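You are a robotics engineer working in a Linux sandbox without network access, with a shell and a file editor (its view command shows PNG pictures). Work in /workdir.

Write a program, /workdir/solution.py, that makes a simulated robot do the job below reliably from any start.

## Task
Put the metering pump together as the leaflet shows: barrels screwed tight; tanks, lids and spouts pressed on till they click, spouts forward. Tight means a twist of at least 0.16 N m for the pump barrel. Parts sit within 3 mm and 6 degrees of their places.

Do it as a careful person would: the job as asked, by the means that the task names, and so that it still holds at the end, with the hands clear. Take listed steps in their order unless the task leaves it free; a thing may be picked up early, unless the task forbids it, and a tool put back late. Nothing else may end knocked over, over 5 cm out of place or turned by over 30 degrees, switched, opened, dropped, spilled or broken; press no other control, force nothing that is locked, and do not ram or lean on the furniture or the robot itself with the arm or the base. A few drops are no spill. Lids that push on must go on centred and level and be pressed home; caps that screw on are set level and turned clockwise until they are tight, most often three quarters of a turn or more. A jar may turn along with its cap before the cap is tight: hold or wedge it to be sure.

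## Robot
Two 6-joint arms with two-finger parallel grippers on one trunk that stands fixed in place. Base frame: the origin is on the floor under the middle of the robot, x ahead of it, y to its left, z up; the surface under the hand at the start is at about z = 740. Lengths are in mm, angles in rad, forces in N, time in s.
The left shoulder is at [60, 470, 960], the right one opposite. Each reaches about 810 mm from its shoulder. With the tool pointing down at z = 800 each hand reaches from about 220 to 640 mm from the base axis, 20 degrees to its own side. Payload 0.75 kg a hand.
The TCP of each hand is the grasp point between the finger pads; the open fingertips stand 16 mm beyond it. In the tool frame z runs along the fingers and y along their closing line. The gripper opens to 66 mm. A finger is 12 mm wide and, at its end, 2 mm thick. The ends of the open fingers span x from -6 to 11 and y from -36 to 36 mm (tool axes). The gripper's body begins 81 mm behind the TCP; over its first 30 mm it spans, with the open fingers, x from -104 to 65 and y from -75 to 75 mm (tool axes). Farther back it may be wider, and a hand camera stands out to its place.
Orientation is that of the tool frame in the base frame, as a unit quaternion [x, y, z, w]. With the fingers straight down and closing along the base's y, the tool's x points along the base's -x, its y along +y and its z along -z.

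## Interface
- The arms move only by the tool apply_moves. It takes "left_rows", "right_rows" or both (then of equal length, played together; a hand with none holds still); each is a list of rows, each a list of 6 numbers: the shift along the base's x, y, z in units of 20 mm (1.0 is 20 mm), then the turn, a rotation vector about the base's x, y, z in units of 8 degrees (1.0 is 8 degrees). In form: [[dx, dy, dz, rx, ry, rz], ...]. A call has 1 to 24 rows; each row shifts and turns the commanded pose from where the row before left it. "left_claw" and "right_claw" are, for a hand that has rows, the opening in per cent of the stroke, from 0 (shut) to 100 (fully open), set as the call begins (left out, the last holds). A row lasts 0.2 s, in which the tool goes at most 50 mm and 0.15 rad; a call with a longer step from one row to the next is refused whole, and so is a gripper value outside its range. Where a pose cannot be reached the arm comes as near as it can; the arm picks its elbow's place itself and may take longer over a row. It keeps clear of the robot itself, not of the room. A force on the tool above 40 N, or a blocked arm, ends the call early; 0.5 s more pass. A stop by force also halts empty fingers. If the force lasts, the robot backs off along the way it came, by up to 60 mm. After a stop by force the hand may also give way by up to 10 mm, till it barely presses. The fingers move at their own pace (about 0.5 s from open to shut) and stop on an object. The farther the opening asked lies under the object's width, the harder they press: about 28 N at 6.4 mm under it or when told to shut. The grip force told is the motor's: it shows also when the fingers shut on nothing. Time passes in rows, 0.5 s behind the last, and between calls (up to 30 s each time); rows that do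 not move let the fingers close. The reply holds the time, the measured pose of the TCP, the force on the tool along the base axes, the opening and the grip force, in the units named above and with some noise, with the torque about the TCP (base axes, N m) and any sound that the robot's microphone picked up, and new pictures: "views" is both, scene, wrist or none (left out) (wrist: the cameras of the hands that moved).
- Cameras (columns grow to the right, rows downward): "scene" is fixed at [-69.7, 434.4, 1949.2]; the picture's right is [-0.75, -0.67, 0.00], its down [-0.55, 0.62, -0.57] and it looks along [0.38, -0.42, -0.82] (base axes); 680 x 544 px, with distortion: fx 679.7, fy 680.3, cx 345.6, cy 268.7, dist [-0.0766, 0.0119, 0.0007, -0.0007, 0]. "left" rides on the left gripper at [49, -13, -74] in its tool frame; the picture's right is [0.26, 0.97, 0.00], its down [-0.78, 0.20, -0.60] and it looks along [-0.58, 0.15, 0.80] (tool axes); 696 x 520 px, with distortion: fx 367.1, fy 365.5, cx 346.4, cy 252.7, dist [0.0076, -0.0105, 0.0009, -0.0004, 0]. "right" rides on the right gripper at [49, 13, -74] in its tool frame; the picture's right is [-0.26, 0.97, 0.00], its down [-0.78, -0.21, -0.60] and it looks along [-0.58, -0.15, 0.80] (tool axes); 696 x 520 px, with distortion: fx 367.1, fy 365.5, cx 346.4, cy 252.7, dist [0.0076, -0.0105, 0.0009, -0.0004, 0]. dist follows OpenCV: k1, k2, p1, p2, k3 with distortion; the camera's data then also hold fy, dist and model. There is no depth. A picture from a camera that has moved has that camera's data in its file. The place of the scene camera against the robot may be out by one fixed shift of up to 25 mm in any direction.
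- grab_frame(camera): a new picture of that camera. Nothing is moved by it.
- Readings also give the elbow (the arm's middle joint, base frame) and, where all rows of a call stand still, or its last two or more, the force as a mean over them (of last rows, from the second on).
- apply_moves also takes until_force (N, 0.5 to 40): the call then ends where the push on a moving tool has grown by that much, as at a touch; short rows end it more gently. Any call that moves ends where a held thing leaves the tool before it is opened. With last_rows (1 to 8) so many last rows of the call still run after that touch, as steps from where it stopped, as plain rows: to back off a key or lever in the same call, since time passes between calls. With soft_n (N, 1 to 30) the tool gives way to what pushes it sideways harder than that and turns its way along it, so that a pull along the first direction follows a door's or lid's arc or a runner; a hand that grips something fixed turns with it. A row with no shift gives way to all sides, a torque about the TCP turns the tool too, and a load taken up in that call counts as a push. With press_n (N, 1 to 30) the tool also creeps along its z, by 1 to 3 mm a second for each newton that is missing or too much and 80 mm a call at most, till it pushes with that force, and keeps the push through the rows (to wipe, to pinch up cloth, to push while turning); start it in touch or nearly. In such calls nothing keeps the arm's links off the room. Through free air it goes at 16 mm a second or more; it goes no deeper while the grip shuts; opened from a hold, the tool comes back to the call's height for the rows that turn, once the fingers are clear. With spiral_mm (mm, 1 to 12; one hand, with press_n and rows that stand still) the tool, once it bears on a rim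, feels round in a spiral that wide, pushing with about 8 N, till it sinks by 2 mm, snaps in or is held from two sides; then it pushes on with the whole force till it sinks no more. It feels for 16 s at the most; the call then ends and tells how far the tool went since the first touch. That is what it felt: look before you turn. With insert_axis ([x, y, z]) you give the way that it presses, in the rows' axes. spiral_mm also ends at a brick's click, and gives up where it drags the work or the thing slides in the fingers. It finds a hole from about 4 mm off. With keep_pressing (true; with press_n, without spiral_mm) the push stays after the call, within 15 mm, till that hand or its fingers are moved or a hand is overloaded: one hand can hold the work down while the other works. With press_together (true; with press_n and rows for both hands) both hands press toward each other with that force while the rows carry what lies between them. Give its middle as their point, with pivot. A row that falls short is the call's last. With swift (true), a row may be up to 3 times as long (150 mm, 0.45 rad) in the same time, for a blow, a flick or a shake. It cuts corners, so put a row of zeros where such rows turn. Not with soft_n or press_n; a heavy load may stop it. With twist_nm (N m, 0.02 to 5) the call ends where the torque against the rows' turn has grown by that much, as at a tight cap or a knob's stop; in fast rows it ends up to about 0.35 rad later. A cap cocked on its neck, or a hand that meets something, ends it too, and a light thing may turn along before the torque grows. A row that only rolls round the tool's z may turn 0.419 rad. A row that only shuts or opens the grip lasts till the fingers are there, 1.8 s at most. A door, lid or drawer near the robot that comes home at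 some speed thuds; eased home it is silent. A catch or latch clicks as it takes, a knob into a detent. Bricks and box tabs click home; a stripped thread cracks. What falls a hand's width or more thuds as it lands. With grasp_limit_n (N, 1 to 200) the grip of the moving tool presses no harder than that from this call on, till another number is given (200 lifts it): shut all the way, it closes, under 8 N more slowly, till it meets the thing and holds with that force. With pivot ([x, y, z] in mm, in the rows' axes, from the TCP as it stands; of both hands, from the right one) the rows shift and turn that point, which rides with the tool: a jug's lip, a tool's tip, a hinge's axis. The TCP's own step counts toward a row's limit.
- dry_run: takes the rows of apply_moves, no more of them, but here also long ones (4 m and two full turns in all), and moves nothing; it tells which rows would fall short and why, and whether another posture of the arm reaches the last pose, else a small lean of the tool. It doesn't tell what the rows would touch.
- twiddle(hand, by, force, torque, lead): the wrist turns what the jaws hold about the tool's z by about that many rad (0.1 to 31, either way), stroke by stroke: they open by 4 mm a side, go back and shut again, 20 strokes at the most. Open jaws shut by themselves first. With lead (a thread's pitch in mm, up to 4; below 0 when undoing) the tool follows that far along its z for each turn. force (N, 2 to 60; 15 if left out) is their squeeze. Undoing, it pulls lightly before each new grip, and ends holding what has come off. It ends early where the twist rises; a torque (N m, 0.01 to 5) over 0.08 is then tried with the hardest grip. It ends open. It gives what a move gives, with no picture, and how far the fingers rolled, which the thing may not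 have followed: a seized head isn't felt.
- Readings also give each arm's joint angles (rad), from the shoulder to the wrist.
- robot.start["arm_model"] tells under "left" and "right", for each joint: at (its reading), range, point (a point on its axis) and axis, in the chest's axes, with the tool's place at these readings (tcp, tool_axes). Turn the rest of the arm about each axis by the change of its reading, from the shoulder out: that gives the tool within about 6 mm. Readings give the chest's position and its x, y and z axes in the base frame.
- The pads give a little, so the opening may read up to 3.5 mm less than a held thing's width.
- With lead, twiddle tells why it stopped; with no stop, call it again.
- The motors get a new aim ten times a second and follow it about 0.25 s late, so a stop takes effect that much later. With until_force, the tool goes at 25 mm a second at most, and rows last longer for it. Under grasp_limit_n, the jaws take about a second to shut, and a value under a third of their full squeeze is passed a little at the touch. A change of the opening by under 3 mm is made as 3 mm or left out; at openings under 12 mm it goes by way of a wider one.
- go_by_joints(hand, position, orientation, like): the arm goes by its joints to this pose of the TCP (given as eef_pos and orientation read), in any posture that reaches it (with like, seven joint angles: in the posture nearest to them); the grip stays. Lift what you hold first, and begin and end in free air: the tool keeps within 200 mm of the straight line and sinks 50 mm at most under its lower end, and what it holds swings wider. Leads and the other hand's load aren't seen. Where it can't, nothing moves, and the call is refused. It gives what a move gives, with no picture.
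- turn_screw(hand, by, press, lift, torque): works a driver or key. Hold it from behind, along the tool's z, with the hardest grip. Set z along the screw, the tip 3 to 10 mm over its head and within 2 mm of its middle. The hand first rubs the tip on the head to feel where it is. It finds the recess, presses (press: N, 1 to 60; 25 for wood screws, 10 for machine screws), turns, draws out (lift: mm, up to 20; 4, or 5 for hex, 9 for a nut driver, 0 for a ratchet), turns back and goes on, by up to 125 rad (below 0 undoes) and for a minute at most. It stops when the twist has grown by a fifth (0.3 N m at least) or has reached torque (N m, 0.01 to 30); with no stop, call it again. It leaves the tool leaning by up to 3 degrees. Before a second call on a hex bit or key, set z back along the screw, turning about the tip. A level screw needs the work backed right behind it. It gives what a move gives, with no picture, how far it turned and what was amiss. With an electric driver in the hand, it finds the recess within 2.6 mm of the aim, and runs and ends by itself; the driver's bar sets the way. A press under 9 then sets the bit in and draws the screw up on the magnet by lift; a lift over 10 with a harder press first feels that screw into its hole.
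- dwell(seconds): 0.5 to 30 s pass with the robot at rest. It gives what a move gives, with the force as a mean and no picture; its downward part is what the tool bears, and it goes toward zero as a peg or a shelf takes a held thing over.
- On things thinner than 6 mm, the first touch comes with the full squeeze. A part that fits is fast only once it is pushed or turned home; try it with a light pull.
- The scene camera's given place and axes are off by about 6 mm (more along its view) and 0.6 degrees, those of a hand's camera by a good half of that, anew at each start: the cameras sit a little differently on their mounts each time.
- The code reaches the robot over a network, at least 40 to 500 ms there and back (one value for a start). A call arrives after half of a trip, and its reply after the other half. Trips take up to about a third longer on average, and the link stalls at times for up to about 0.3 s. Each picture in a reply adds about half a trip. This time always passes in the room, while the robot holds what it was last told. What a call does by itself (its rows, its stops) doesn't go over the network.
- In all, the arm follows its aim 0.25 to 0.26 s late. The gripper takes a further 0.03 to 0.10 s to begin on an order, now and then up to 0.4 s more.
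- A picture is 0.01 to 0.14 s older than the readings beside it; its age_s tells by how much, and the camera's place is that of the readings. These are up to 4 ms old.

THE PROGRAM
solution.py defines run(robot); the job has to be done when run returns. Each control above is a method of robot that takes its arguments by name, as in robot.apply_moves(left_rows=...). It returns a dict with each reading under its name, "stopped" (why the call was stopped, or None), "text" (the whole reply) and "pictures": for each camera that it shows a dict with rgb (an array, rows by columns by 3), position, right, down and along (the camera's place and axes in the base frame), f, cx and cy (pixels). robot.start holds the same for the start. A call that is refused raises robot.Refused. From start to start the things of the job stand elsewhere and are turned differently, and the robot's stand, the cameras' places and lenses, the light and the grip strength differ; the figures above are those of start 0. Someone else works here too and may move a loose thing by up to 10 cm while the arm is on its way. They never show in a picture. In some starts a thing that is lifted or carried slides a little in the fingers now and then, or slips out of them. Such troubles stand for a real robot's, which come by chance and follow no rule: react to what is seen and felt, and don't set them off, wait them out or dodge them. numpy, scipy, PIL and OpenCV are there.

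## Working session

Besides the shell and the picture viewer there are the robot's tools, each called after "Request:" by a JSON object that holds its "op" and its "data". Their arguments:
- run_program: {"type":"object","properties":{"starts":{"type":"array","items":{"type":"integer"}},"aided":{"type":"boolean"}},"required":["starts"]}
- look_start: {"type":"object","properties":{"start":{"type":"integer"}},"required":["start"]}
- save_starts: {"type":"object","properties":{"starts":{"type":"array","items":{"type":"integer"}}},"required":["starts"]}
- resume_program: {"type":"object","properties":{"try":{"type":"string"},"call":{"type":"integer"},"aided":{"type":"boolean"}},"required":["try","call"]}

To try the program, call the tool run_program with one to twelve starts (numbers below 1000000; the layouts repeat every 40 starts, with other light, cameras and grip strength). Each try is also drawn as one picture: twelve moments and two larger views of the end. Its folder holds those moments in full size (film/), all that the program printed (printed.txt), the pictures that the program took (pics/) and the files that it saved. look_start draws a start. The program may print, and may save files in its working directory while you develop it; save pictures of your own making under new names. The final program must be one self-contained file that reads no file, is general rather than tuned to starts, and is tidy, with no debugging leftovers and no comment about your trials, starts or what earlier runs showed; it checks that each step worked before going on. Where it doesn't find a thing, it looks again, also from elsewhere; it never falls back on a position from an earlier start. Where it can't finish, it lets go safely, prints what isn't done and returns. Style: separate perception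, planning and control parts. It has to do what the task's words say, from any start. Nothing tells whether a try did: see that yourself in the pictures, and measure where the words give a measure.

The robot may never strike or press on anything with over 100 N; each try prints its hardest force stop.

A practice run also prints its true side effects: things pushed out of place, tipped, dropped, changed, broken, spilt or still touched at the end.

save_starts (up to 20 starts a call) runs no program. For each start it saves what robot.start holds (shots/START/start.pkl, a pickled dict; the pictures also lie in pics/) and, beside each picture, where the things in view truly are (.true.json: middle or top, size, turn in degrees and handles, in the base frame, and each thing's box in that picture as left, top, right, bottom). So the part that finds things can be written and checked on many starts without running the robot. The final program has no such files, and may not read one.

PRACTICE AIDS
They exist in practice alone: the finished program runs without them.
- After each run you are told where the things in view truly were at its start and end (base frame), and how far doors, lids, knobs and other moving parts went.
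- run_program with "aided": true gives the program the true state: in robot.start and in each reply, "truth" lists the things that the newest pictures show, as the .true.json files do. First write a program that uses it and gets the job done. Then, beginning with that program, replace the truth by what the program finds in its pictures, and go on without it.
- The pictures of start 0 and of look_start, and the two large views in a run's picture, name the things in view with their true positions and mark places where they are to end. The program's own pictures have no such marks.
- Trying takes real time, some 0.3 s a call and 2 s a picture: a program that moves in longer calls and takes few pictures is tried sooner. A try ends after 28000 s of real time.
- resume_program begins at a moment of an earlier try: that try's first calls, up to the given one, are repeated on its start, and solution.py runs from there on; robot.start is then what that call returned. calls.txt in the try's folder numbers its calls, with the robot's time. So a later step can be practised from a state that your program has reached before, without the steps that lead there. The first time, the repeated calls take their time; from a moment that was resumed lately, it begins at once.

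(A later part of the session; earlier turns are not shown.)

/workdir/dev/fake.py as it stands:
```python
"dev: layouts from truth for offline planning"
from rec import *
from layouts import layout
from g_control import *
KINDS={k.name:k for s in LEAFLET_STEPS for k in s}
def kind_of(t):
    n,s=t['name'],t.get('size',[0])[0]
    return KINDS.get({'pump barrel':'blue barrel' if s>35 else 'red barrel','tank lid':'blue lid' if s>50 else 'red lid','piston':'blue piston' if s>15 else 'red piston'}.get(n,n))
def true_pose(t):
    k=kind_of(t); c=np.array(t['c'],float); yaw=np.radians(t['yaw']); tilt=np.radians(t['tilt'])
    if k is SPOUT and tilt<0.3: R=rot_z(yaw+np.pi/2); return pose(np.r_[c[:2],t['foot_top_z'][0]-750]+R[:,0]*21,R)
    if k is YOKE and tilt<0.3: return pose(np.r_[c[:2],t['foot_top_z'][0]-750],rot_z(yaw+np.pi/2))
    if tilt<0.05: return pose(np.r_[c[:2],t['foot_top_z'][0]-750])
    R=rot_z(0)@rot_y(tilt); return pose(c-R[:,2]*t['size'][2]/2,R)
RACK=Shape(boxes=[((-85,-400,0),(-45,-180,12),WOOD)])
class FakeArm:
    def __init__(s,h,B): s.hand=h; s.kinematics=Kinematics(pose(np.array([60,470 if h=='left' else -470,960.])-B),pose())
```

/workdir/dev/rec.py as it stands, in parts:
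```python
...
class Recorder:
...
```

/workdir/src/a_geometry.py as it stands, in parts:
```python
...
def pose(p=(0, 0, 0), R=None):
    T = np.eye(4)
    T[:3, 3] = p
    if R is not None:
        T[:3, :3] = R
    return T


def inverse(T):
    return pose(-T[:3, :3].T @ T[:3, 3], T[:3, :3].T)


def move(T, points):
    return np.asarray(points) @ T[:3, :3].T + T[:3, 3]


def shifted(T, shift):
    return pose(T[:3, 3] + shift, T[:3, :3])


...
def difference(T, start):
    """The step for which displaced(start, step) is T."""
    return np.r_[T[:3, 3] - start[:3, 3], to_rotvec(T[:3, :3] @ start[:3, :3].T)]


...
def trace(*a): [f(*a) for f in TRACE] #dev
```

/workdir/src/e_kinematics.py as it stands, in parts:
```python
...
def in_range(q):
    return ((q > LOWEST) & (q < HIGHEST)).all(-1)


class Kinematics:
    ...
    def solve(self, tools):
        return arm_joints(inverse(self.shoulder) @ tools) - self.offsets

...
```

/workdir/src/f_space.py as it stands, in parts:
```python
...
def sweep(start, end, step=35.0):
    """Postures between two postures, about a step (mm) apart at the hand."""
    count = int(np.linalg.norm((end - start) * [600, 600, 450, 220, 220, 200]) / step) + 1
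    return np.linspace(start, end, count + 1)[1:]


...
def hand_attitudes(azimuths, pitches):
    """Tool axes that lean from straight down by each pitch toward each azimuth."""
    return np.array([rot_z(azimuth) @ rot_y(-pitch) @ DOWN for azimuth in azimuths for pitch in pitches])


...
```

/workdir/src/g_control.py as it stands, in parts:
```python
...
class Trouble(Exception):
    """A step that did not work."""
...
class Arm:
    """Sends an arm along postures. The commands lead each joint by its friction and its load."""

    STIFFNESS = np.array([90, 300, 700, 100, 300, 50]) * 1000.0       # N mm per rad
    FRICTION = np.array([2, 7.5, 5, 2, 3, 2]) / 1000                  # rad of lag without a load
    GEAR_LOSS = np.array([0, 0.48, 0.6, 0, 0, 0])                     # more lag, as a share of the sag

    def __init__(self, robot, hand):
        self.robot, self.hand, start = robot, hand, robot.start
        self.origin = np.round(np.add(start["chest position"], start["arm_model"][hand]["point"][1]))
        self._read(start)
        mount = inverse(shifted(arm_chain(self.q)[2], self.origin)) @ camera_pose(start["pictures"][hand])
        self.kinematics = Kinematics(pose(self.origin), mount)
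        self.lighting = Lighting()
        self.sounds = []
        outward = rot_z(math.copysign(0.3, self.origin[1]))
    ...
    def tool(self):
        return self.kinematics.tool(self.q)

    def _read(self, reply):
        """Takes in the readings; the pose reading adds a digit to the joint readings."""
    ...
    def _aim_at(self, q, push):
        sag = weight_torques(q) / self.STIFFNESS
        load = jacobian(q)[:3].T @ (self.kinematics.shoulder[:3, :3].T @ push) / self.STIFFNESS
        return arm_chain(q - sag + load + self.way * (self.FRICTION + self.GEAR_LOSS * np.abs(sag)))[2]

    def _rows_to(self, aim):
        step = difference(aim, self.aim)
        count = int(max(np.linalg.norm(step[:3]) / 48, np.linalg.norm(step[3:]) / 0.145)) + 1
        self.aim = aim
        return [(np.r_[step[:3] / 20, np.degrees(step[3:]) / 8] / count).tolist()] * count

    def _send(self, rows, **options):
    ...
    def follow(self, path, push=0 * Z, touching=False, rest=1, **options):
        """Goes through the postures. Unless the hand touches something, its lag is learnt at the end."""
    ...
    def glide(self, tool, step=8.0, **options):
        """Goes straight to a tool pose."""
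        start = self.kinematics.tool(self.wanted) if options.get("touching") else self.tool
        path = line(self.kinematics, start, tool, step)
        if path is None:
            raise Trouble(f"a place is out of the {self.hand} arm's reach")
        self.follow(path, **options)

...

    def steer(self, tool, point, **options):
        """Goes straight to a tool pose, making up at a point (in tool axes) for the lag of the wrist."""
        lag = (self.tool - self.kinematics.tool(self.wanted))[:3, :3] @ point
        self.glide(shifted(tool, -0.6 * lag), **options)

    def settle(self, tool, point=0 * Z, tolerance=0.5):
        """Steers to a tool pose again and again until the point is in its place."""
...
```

View /tmp/m.png

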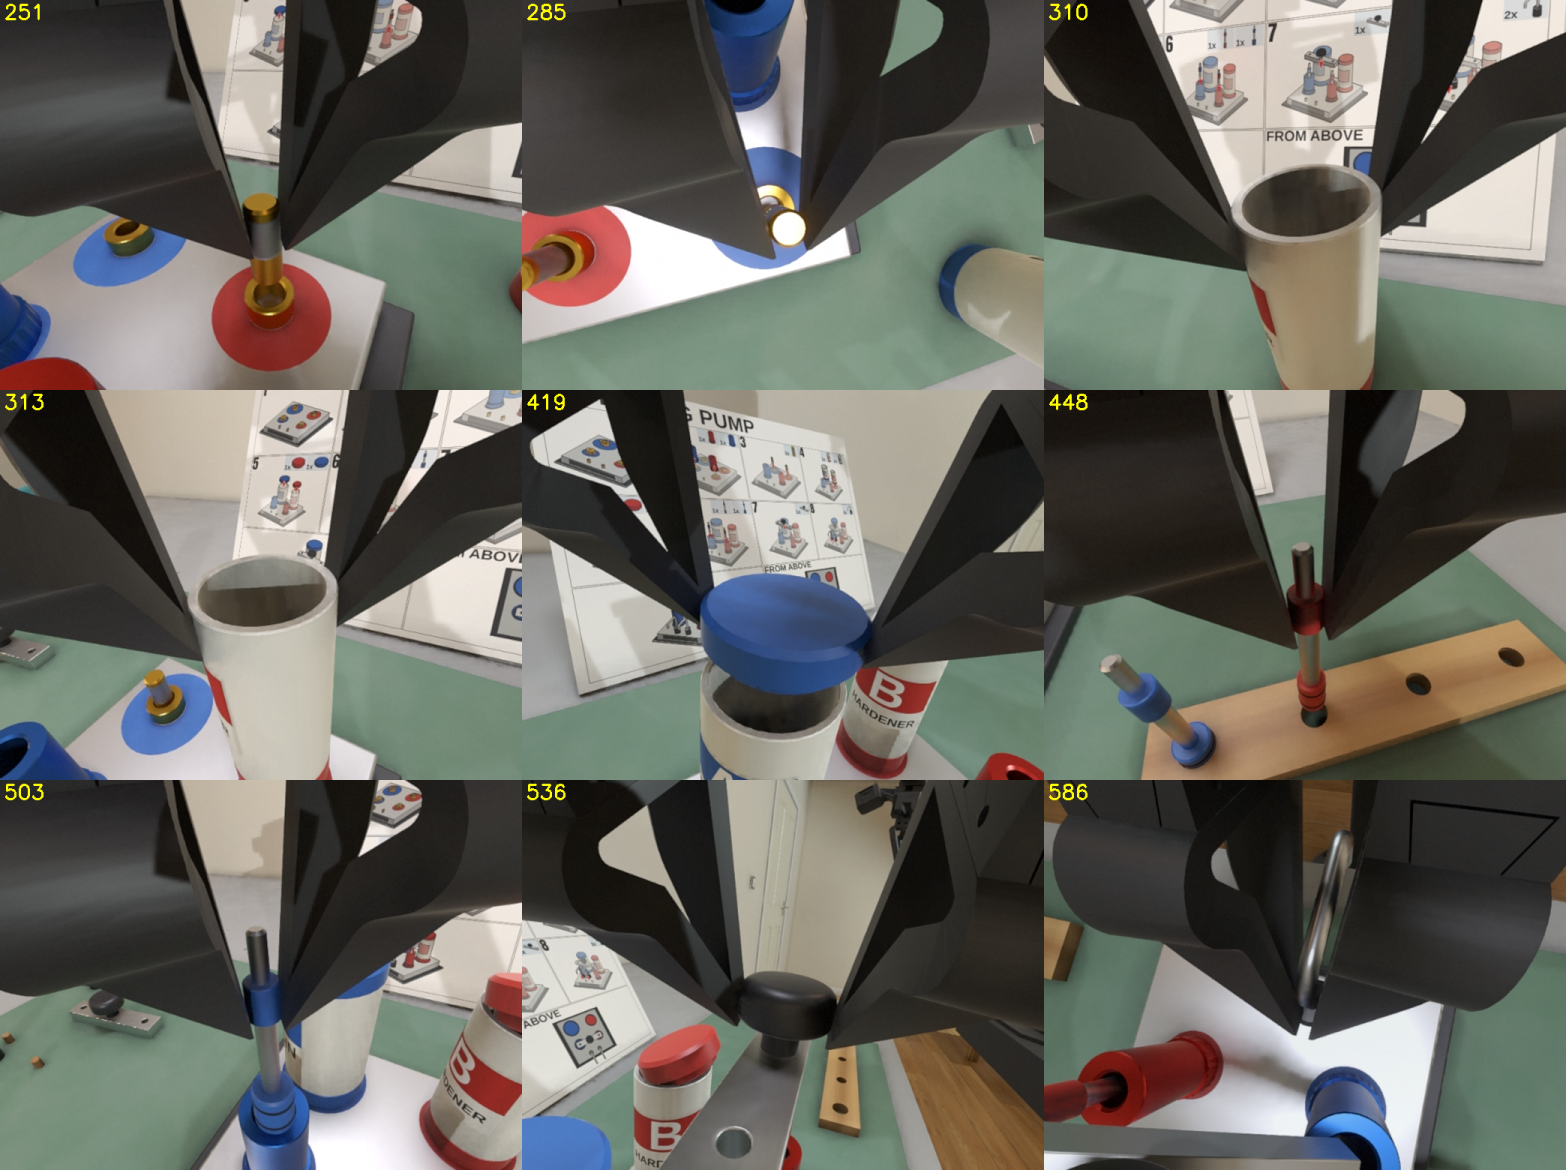

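```bash
cd /workdir/dev
cat an8.py; sed -n '/===== blue piston/,/push 5/p' ../runs/012_start20/log.txt | grep settle; sed -n '/===== blue lid/,/push 5/p' ../runs/012_start20/log.txt | grep settle
```

```text
from rec import *
from g_control import *
np.set_printoptions(precision=1)
def torque(q):
    P,A,T=arm_chain(q)
    masses=[(1,0.8,(P[1]+P[2]*2)/3),(2,0.75,P[2]*.4+P[3]*.6),(5,0.75,move(T,[-5,0,-120]))]
    return np.array([sum(A[j]@np.cross(c-P[j],[0,0,-9.81*m])/1000 for k,m,c in masses if k>=j) for j in range(6)])
def trace(run,h):
    R=Replay(run); a=Arm(R,h); aim=a.aim; out=[]; last=None
    for n,k,d in R.calls[1:]:
        if h+'_rows' not in k: continue
        if 'reach' in d['text']: break
        aims=[aim]
        for r in k[h+'_rows']: aim=displaced(aim,np.r_[np.array(r[:3])*20,np.radians(r[3:])*8]); aims.append(aim)
        q0=a.q; a._read(d); rows=np.array(k[h+'_rows']); still=int((np.abs(rows).sum(1)==0).sum())
        if still==len(rows):
            if last is not None: out.append((a.q,last,difference(aim,arm_chain(a.q)[2]),'look'))
            last=None
        else:
            last=a.q-q0
            out.append((a.q,last,difference(aim,arm_chain(a.q)[2]),'still' if still else 'move'))
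    return out
for run in (5,4,6,8,10,13):
  for h in('left','right'):
    o=[x for x in trace(f'010_start{run}',h) if x[3]!='move' and (np.abs(x[1][1:3])>0.004).all()]
    if len(o)<15: continue
    A=[];b=[]
    for q,dq,e,kind in o:
        J=jacobian(q)[:3]/1000; t=torque(q); w=np.tanh(dq/0.002); lk=kind=='look'
        A.append(np.c_[np.eye(3),J[:,0]*w[0],J[:,1]*t[1],J[:,1]*w[1],J[:,1]*w[1]*abs(t[1]),J[:,2]*t[2],J[:,2]*w[2],J[:,2]*w[2]*abs(t[2]),J[:,4]*w[4],J[:,3]*w[3]]); b.append(e[:3])
    A=np.vstack(A);b=np.concatenate(b); W=np.ones(len(b))
    for it in range(8):
        x=np.linalg.solve((A.T*W)@A+np.eye(A.shape[1])*0.003,(A.T*W)@b); r=b-A@x; W=1/(1+(r/1.)**2)
    print(run,h,len(o),x,'mad',np.median(np.abs(r.reshape(-1,3)),0).round(2).tolist(),'tau',np.mean([torque(k[0]) for k in o],0)[1:3])
[494]     settle [1.29 1.25 1.08] [ 0.36 -0.38 -0.1 ]
[495]     settle [-0.17 -0.21 -0.21] [ 0.06 -0.11 -0.09]
[504]     settle [-0.54 -0.45 -1.82] [-0.43  0.31 -0.2 ]
[505]     settle [-0.7  -0.06 -1.42] [-0.42  0.26  0.18]
[506]     settle [0.85 2.1  2.63] [ 0.37 -0.18 -0.07]
[507]     settle [ 0.21 -0.74 -0.47] [ 0.2  -0.14  0.08]
[508]     settle [1.81 0.53 2.02] [ 0.1  -0.18  0.04]
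[412]     settle [ 0.09  0.32 -0.15] [ 0.1  -0.12  0.11]
[420]     settle [-0.08  1.25 -3.98] [-0.15  0.19  0.06]
[421]     settle [1.2  1.03 0.51] [ 0.17 -0.21  0.08]
[422]     settle [-0.88  1.31 -4.66] [0.44 0.51 0.17]
[423]     settle [-1.54  0.52 -3.97] [ 0.36  0.56 -0.03]
[424]     settle [ 1.53 -0.88  2.75] [ 0.12 -0.48 -0.11]
```

```bash
cd /workdir && python - <<'EOF'
s=open('src/g_control.py').read()
a=s.index("    def steer(self")
s=s[:a]+'''    def settle(self, tool, point=0 * Z, heading=-Z, tolerance=0.35):
        """Comes to a tool pose along a heading again and again, until a point (in tool axes) is in its place.

        Each joint makes a short run-up, so that its friction acts the same way every time and further on.
        """
        q = self.kinematics.solve(tool)
        self.way = np.where(self.kinematics.solve(shifted(tool, 3 * heading)) > q, 1, -1)
        offset, run_up = 0 * Z, self.way * self.RUN_UP
        for _ in range(6):
            self.wanted = self.kinematics.solve(shifted(tool, offset))
            if not in_range(self.wanted):
                raise Trouble(f"a place is out of the {self.hand} arm's reach")
            self.way = -self.way
            rows = self._rows_to(self._aim_at(self.wanted - run_up, 0 * Z)) + [[0.0] * 6]
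            self.way = -self.way
            for share in (1, 0.6, 0.3, 0):
                rows += self._rows_to(self._aim_at(self.wanted - share * run_up, 0 * Z))
            self._send(rows)
            miss = move(self.tool, point) - move(tool, point)
            trace('    settle', miss, np.degrees(difference(self.tool, tool)[3:])) #dev
            if np.linalg.norm(miss - 0.6 * heading * (miss @ heading)) < tolerance:
                break
            offset = offset - miss

    def advance(self, shift, push=0 * Z, **options):
        """Shifts the wanted pose on, without a change in the way that the joints are led."""
        self.wanted = self.kinematics.solve(shifted(self.kinematics.tool(self.wanted), shift))
        self._send(self._rows_to(self._aim_at(self.wanted, push)), **options)
'''
s=s.replace("""# more lag, as a share of the sag
""","""# more lag, as a share of the sag
    RUN_UP = np.array([4, 12, 7, 5, 5, 5]) / 1000                     # rad
""")
open('src/g_control.py','w').write(s)
EOF
cat > dev/exp9.py <<'EOF'
import sys; sys.path.insert(0,'/workdir/dev')
from fake import *
from h_hands import *
def run(robot):
    robot=Recorder(robot); log=open('log.txt','w'); TRACE.append(lambda *a:print(f'[{robot.n-1}]',*a,file=log,flush=True))
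    arms=[Arm(robot,h) for h in('left','right')]; rng=np.random.default_rng(1); res=[]
    for a in arms: a.follow(sweep(a.q,a.parked))
    for a in arms:
        s=1 if a.hand=='left' else -1
        for i in range(9):
            while True:
                p=np.array([rng.uniform(330,560),s*rng.uniform(-120,200),rng.uniform(930,950)]); d=p-a.origin
                T=pose(p,hand_attitudes([np.arctan2(d[1],d[0])+rng.normal(0,0.4)],[np.radians(rng.uniform(0,50))])[0]); q=a.kinematics.solve(T)
                if in_range(q) and in_range(a.kinematics.solve(shifted(T,Z*30))) and in_range(a.kinematics.solve(shifted(T,-Z*20))): break
            foot=move(inverse(T),p-Z*50); trace(a.hand,q)
            a.follow(sweep(a.q,a.kinematics.solve(shifted(T,Z*25)))); a.glide(shifted(T,Z*8)); trace('  first',move(a.tool,foot)-(p-Z*42))
            a.settle(T,foot)
            for k in range(1,5): a.advance(-Z*2.5); trace('  down',move(a.tool,foot)-(p-Z*(50+2.5*k)))
            for k in range(3): a._read(robot.dwell(seconds=1.5)); trace('  wait',move(a.tool,foot)-(p-Z*60),(a.q-a.wanted)*1000*a.way)
        a.follow(sweep(a.q,a.parked))
EOF
cp dev/exp9.py solution.py
```

```text
(no output)
```

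Request:
{"op": "run_program", "data": {"starts": [5], "aided": true}}

```text
start 5: the program ran to its end; ended at 452 s after 251 calls; force stops 0; side effects: none; picture: runs/013_start5/film.png
truly, at the start (base frame, mm): strainer middle [395.0, -67.0, 767.0], turned -76.0 degrees; piston middle [320.0, -50.0, 795.0], turned 90.0 degrees; strainer middle [457.0, -234.0, 767.0], turned -53.0 degrees; piston middle [320.0, -110.0, 795.0], turned 90.0 degrees; yoke middle [452.0, 451.0, 770.0], turned -19.0 degrees; resin tank middle [559.0, 363.0, 797.0], turned -156.0 degrees; tank lid middle [563.0, 480.0, 759.0], turned -4.0 degrees; pump barrel middle [416.0, 327.0, 779.0], turned 138.0 degrees; spout middle [346.0, 531.0, 785.0], turned -113.0 degrees; hardener tank middle [399.0, -179.0, 797.0], turned -55.0 degrees; tank lid middle [542.0, -205.0, 759.0], turned -85.0 degrees; pump barrel middle [382.0, -105.0, 779.0], turned -4.0 degrees; spout middle [341.0, 380.0, 785.0], turned -40.0 degrees; pump base middle [385.0, 150.0, 770.0], turned -90.0 degrees; green carrying board middle [420.0, 150.0, 751.0], turned -90.0 degrees; pump leaflet middle [714.0, 63.0, 873.0], turned -88.0 degrees
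truly, at the end (base frame, mm): strainer middle [395.0, -67.0, 767.0], turned -76.0 degrees; piston middle [320.0, -50.0, 795.0], turned 90.0 degrees; strainer middle [457.0, -234.0, 767.0], turned -53.0 degrees; piston middle [320.0, -110.0, 795.0], turned 90.0 degrees; yoke middle [452.0, 451.0, 770.0], turned -19.0 degrees; resin tank middle [559.0, 363.0, 797.0], turned -156.0 degrees; tank lid middle [563.0, 480.0, 759.0], turned -4.0 degrees; pump barrel middle [416.0, 327.0, 779.0], turned 138.0 degrees; spout middle [346.0, 531.0, 785.0], turned -113.0 degrees; hardener tank middle [399.0, -179.0, 797.0], turned -55.0 degrees; tank lid middle [542.0, -205.0, 759.0], turned -85.0 degrees; pump barrel middle [382.0, -105.0, 779.0], turned -4.0 degrees; spout middle [341.0, 380.0, 785.0], turned -40.0 degrees
```

```bash
cd /workdir/runs && python - <<'EOF'
import re,numpy as np
np.set_printoptions(precision=1,suppress=True,linewidth=250)
for blk in re.split(r'\n(?=\[\d+\] (?:left|right))',open('013_start5/log.txt').read()):
    L=blk.splitlines(); v=lambda l,k=1:np.array(re.findall(r'\[([^]]*)\]',l)[k].split(),float)
    S=[v(l) for l in L if 'settle' in l]; D=[v(l) for l in L if 'down' in l]; W=[l for l in L if 'wait' in l]
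    print('first',v(L[1]),'settle',np.array([np.hypot(*s[:2]) for s in S]),'z',np.array([s[2] for s in S]),'down',np.array([np.hypot(*s[:2]) for s in D]),'z',np.array([s[2] for s in D]),'creep',v(W[2],2)-v(W[0],2))
EOF
```

```text
first [-0.1 -0.1  1.1] settle [0.4 0.3 0.7 0. ] z [-0.6  0.5 -0.2  0.6] down [0.4 0.4 1.  0.6] z [0.7 0.5 0.2 0.6] creep [0.1 1.6 2.1 5.1 1.2 0.6]
first [-0.5 -0.4  0.3] settle [1.  0.5 0.7 0.1] z [-0.5  0.9 -0.3 -0.7] down [0.1 0.2 0.3 0.5] z [ 0.1 -0.2  0.3 -0.1] creep [0.8 2.  2.5 1.7 1.4 0.4]
first [ 0.6 -1.   1.5] settle [0.5 0.4 0.2] z [-4.   0.7 -0.3] down [0.9 1.3 0.9 1. ] z [0.6 2.7 1.6 2.8] creep [ 0.4  2.8  3.8 -0.1  1.6 -0.1]
first [ 0.9 -1.3  0.5] settle [1.  1.2 0.4 0.7 0.4 1.2] z [-1.   1.1  0.6 -0.3 -0.4  1.2] down [1.1 1.2 1.1 1.2] z [0.9 0.9 1.3 1.2] creep [0.5 1.4 1.7 0.2 0.1 0.3]
first [-0.8  1.2 -0.1] settle [1.  0.4 0.8 0.6 0.5 0.8] z [ 0.4 -0.1  0.9 -0.7 -2.2  1.3] down [0.7 0.7 0.9 0.9] z [1.7 1.4 1.1 2.2] creep [ 0.1  0.4  3.  -0.1  0.  -0.1]
first [-0.1  0.1  0.2] settle [0.4 0.1] z [-1.   0.1] down [0.7 0.2 0.7 0.9] z [1.  0.9 1.5 1. ] creep [ 1.1 -0.   3.9  1.5  1.1 -0.1]
first [ 0.1 -0.3  1.1] settle [0.4 0.5 0.2] z [-0.4  0.2 -0.6] down [0.6 0.5 0.5 0.8] z [-0.5 -0.4 -0.9  0.1] creep [ 0.5  1.2  2.8 -0.   0.4  0.4]
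first [-0.6 -0.5 -3.8] settle [1.7 1.9 1.6 0.9 0.5 1.8] z [ 4.7 -2.8  2.8 -0.1  1.1 -3.8] down [1.6 1.7 1.6 1.8] z [-1.7 -2.5 -1.7 -1.8] creep [ 0.2  1.   1.9  0.3 -0.1 -0.3]
first [0.7 0.1 1.4] settle [0.9 0.4 0.8 0.5 0.8 1. ] z [-0.4  0.1 -0.3  0.5 -2.6  1.7] down [0.8 1.2 0.6 0.9] z [2.6 1.8 2.  1.7] creep [ 0.6  1.1  2.1 -0.   0.8  0.7]
first [0.3 0.2 0.7] settle [1.2 1.6 0. ] z [ 0.6 -0.2 -0.4] down [0.5 0.8 0.4 0.4] z [ 0.  -0.4 -0.3 -0.7] creep [0.2 1.1 1.6 0.2 0.  0. ]
first [-0.1 -0.9  0.4] settle [0.7 0.7 0.3] z [-0.8  0.9  0.2] down [1.  0.3 0.8 0.4] z [ 0.1  0.  -0.1  0. ] creep [-0.2  0.8  2.2 -0.1  0.4 -0. ]
first [-0.6  0.1 -3.6] settle [0.7 0.2 1.  1.1 0.9 0.5] z [ 3.4 -1.4  0.2 -1.1 -0.9  2.5] down [0.3 0.7 0.7 0.8] z [2.4 4.1 2.7 4.5] creep [0.3 1.4 3.  2.1 2.7 0.1]
first [ 0.5 -0.8  0.6] settle [1.4 1.4 0.1] z [ 0.2 -0.2 -0.5] down [0.1 0.5 0.6 0.6] z [ 0.5 -0.1 -0.3  0. ] creep [ 0.4  1.5  1.9 -0.3  0.1  0.7]
first [-0.   0.3 -2. ] settle [0.5 0.6 0.8 1.  0.7 1. ] z [ 0.   0.9  0.8 -1.2  0.7 -0.6] down [0.2 1.  1.2 0.9] z [ 0.6 -1.2 -1.1 -0.7] creep [ 0.2  1.2  2.  -0.1 -0.2  0.1]
first [ 0.2 -0.5  0.2] settle [1.1 1.4 0.7 0.4 0.5 0.9] z [ 0.9 -2.   0.8 -0.3  1.4 -0.8] down [0.3 0.7 0.2 0.6] z [-0.5 -0.  -0.1 -1.1] creep [0.1 1.  2.9 0.3 1.8 0.1]
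first [ 0.7 -0.3  1.9] settle [0.6 0.2] z [-0.4 -0.3] down [0.5 0.4 0.2 0.5] z [-0.3 -0.3 -0.4 -0.7] creep [ 0.5  1.3  2.  -0.1  2.   0.6]
first [ 0.5 -0.1  0.2] settle [1.2 2.  0.6 1.7 2.  0.4] z [-2.6  2.3  1.1 -2.7  2.7 -0.6] down [0.5 0.9 0.8 0.9] z [-0.2  0.3  0.2  0.3] creep [ 0.5  1.   4.  -0.2  1.3  0.2]
first [-0.6 -0.6 -0.6] settle [0.4 0.8 0.5 0.8 0.3 0.2] z [ 0.3  0.1  0.1  1.6 -0.9  0.8] down [0.9 0.8 0.6 0.9] z [0.7 0.6 0.6 1. ] creep [ 0.3  1.6  2.4  0.2  0.4 -0.7]
```

```bash
cd /workdir; ls -la . src dev runs; wc -l src/*.py dev/*.py
```

```text
.:
total 40
drwxr-xr-x  8 agent agent 4096 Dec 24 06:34 .
drwxr-xr-x 22 root  root  4096 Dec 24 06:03 ..
drwxr-xr-x  3 agent agent 4096 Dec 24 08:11 dev
drwxr-xr-x  2 agent agent 4096 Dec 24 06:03 pics
drwxr-xr-x 24 agent agent 4096 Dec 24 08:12 runs
drwxr-xr-x 42 agent agent 4096 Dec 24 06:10 shots
-rw-r--r--  1 agent agent 1365 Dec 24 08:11 solution.py
drwxr-xr-x  3 agent agent 4096 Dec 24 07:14 src
drwxr-xr-x  3 agent agent 4096 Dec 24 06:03 start0

dev:
total 188
drwxr-xr-x 3 agent agent 4096 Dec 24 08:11 .
drwxr-xr-x 8 agent agent 4096 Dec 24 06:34 ..
drwxr-xr-x 2 agent agent 4096 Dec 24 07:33 __pycache__
-rw-r--r-- 1 agent agent  716 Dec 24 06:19 an1.py
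-rw-r--r-- 1 agent agent  534 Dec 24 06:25 an2.py
-rw-r--r-- 1 agent agent  678 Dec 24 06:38 an3.py
-rw-r--r-- 1 agent agent  708 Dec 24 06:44 an4.py
-rw-r--r-- 1 agent agent  654 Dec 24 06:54 an5.py
-rw-r--r-- 1 agent agent 1632 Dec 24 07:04 an6.py
-rw-r--r-- 1 agent agent  658 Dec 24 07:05 an7.py
-rw-r--r-- 1 agent agent 1837 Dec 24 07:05 an8.py
-rw-r--r-- 1 agent agent 2295 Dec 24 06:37 arm1.py
-rw-r--r-- 1 agent agent 2164 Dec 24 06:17 ba0.py
-rw-r--r-- 1 agent agent 1954 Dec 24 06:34 base1.py
-rw-r--r-- 1 agent agent 1014 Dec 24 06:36 base2.py
-rw-r--r-- 1 agent agent 1264 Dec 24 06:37 base3.py
-rw-r--r-- 1 agent agent  452 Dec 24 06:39 crop1.py
-rw-r--r-- 1 agent agent  374 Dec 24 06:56 crop2.py
-rw-r--r-- 1 agent agent  543 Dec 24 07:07 crop3.py
-rw-r--r-- 1 agent agent 2144 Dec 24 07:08 dims.py
-rw-r--r-- 1 agent agent 1449 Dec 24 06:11 exp1.py
-rw-r--r-- 1 agent agent  889 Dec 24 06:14 exp2.py
-rw-r--r-- 1 agent agent 1924 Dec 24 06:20 exp3.py
-rw-r--r-- 1 agent agent  494 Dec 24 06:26 exp4.py
-rw-r--r-- 1 agent agent 1696 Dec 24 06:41 exp5.py
-rw-r--r-- 1 agent agent 1400 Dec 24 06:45 exp6.py
-rw-r--r-- 1 agent agent 3898 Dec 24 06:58 exp7.py
-rw-r--r-- 1 agent agent 6545 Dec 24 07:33 exp8.py
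-rw-r--r-- 1 agent agent 1365 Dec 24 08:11 exp9.py
-rw-r--r-- 1 agent agent 1057 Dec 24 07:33 fake.py
-rw-r--r-- 1 agent agent 3372 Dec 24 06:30 fingfit.py
-rw-r--r-- 1 agent agent 1873 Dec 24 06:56 hull1.py
-rw-r--r-- 1 agent agent 4837 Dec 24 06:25 kin0.py
-rw-r--r-- 1 agent agent 1027 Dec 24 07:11 layouts.py
-rw-r--r-- 1 agent agent  818 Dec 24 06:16 mont.py
-rw-r--r-- 1 agent agent 2857 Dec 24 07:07 parts1.py
-rw-r--r-- 1 agent agent 1285 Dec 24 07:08 parts2.py
-rw-r--r-- 1 agent agent  330 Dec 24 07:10 parts3.py
-rw-r--r-- 1 agent agent  582 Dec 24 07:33 pic.py
-rw-r--r-- 1 agent agent 1220 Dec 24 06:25 plot.py
-rw-r--r-- 1 agent agent 1669 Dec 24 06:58 rec.py
-rw-r--r-- 1 agent agent  538 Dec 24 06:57 t_base.py
-rw-r--r-- 1 agent agent 2588 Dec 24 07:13 t_plan.py
-rw-r--r-- 1 agent agent 1254 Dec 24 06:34 util.py
-rw-r--r-- 1 agent agent 2117 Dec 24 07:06 views1.py

runs:
total 96
drwxr-xr-x 24 agent agent 4096 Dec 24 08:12 .
drwxr-xr-x  8 agent agent 4096 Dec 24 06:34 ..
drwxr-xr-x  3 agent agent 4096 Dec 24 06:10 003_start4
drwxr-xr-x  4 agent agent 4096 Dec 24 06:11 004_start5
drwxr-xr-x  4 agent agent 4096 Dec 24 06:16 005_start5
drwxr-xr-x  4 agent agent 4096 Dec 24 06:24 006_start13
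drwxr-xr-x  4 agent agent 4096 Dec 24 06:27 007_start3
drwxr-xr-x  4 agent agent 4096 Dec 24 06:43 008_start5
drwxr-xr-x  4 agent agent 4096 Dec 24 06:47 009_start13
drwxr-xr-x  4 agent agent 4096 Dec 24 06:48 009_start24
drwxr-xr-x  4 agent agent 4096 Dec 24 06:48 009_start5
drwxr-xr-x  4 agent agent 4096 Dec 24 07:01 010_start10
drwxr-xr-x  4 agent agent 4096 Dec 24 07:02 010_start13
drwxr-xr-x  4 agent agent 4096 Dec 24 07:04 010_start4
drwxr-xr-x  4 agent agent 4096 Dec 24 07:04 010_start5
drwxr-xr-x  4 agent agent 4096 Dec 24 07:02 010_start6
drwxr-xr-x  4 agent agent 4096 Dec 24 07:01 010_start8
drwxr-xr-x  4 agent agent 4096 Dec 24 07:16 011_start15
drwxr-xr-x  4 agent agent 4096 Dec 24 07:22 011_start20
drwxr-xr-x  4 agent agent 4096 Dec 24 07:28 011_start27
drwxr-xr-x  4 agent agent 4096 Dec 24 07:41 012_start15
drwxr-xr-x  4 agent agent 4096 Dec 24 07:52 012_start20
drwxr-xr-x  4 agent agent 4096 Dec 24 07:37 012_start27
drwxr-xr-x  4 agent agent 4096 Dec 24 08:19 013_start5

src:
total 84
drwxr-xr-x 3 agent agent  4096 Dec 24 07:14 .
drwxr-xr-x 8 agent agent  4096 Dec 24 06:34 ..
drwxr-xr-x 2 agent agent  4096 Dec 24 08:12 __pycache__
-rw-r--r-- 1 agent agent  2639 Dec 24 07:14 a_geometry.py
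-rw-r--r-- 1 agent agent  4037 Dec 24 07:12 b2_kit.py
-rw-r--r-- 1 agent agent  6212 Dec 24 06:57 b_shapes.py
-rw-r--r-- 1 agent agent  1902 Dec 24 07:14 c2_world.py
-rw-r--r-- 1 agent agent 11528 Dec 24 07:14 c_vision.py
-rw-r--r-- 1 agent agent  1692 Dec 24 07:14 d_finding.py
-rw-r--r-- 1 agent agent  4740 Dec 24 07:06 e_kinematics.py
-rw-r--r-- 1 agent agent  7542 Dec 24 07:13 f2_plan.py
-rw-r--r-- 1 agent agent  7632 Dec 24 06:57 f_space.py
-rw-r--r-- 1 agent agent  7711 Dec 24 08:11 g_control.py
-rw-r--r-- 1 agent agent  3490 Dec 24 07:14 h_hands.py
   103 src/a_geometry.py
    87 src/b2_kit.py
   107 src/b_shapes.py
    40 src/c2_world.py
   230 src/c_vision.py
    27 src/d_finding.py
   101 src/e_kinematics.py
   165 src/f2_plan.py
   153 src/f_space.py
   147 src/g_control.py
    75 src/h_hands.py
    16 dev/an1.py
    13 dev/an2.py
    19 dev/an3.py
    11 dev/an4.py
    12 dev/an5.py
    27 dev/an6.py
    11 dev/an7.py
    34 dev/an8.py
    38 dev/arm1.py
    29 dev/ba0.py
    34 dev/base1.py
    20 dev/base2.py
    19 dev/base3.py
    10 dev/crop1.py
    10 dev/crop2.py
    11 dev/crop3.py
    36 dev/dims.py
    28 dev/exp1.py
    20 dev/exp2.py
    39 dev/exp3.py
     9 dev/exp4.py
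    34 dev/exp5.py
    27 dev/exp6.py
    58 dev/exp7.py
    85 dev/exp8.py
    20 dev/exp9.py
    17 dev/fake.py
    61 dev/fingfit.py
    28 dev/hull1.py
    86 dev/kin0.py
    12 dev/layouts.py
    15 dev/mont.py
    45 dev/parts1.py
    18 dev/parts2.py
     6 dev/parts3.py
     9 dev/pic.py
    17 dev/plot.py
    34 dev/rec.py
     8 dev/t_base.py
    36 dev/t_plan.py
    21 dev/util.py
    31 dev/views1.py
  2349 total
```

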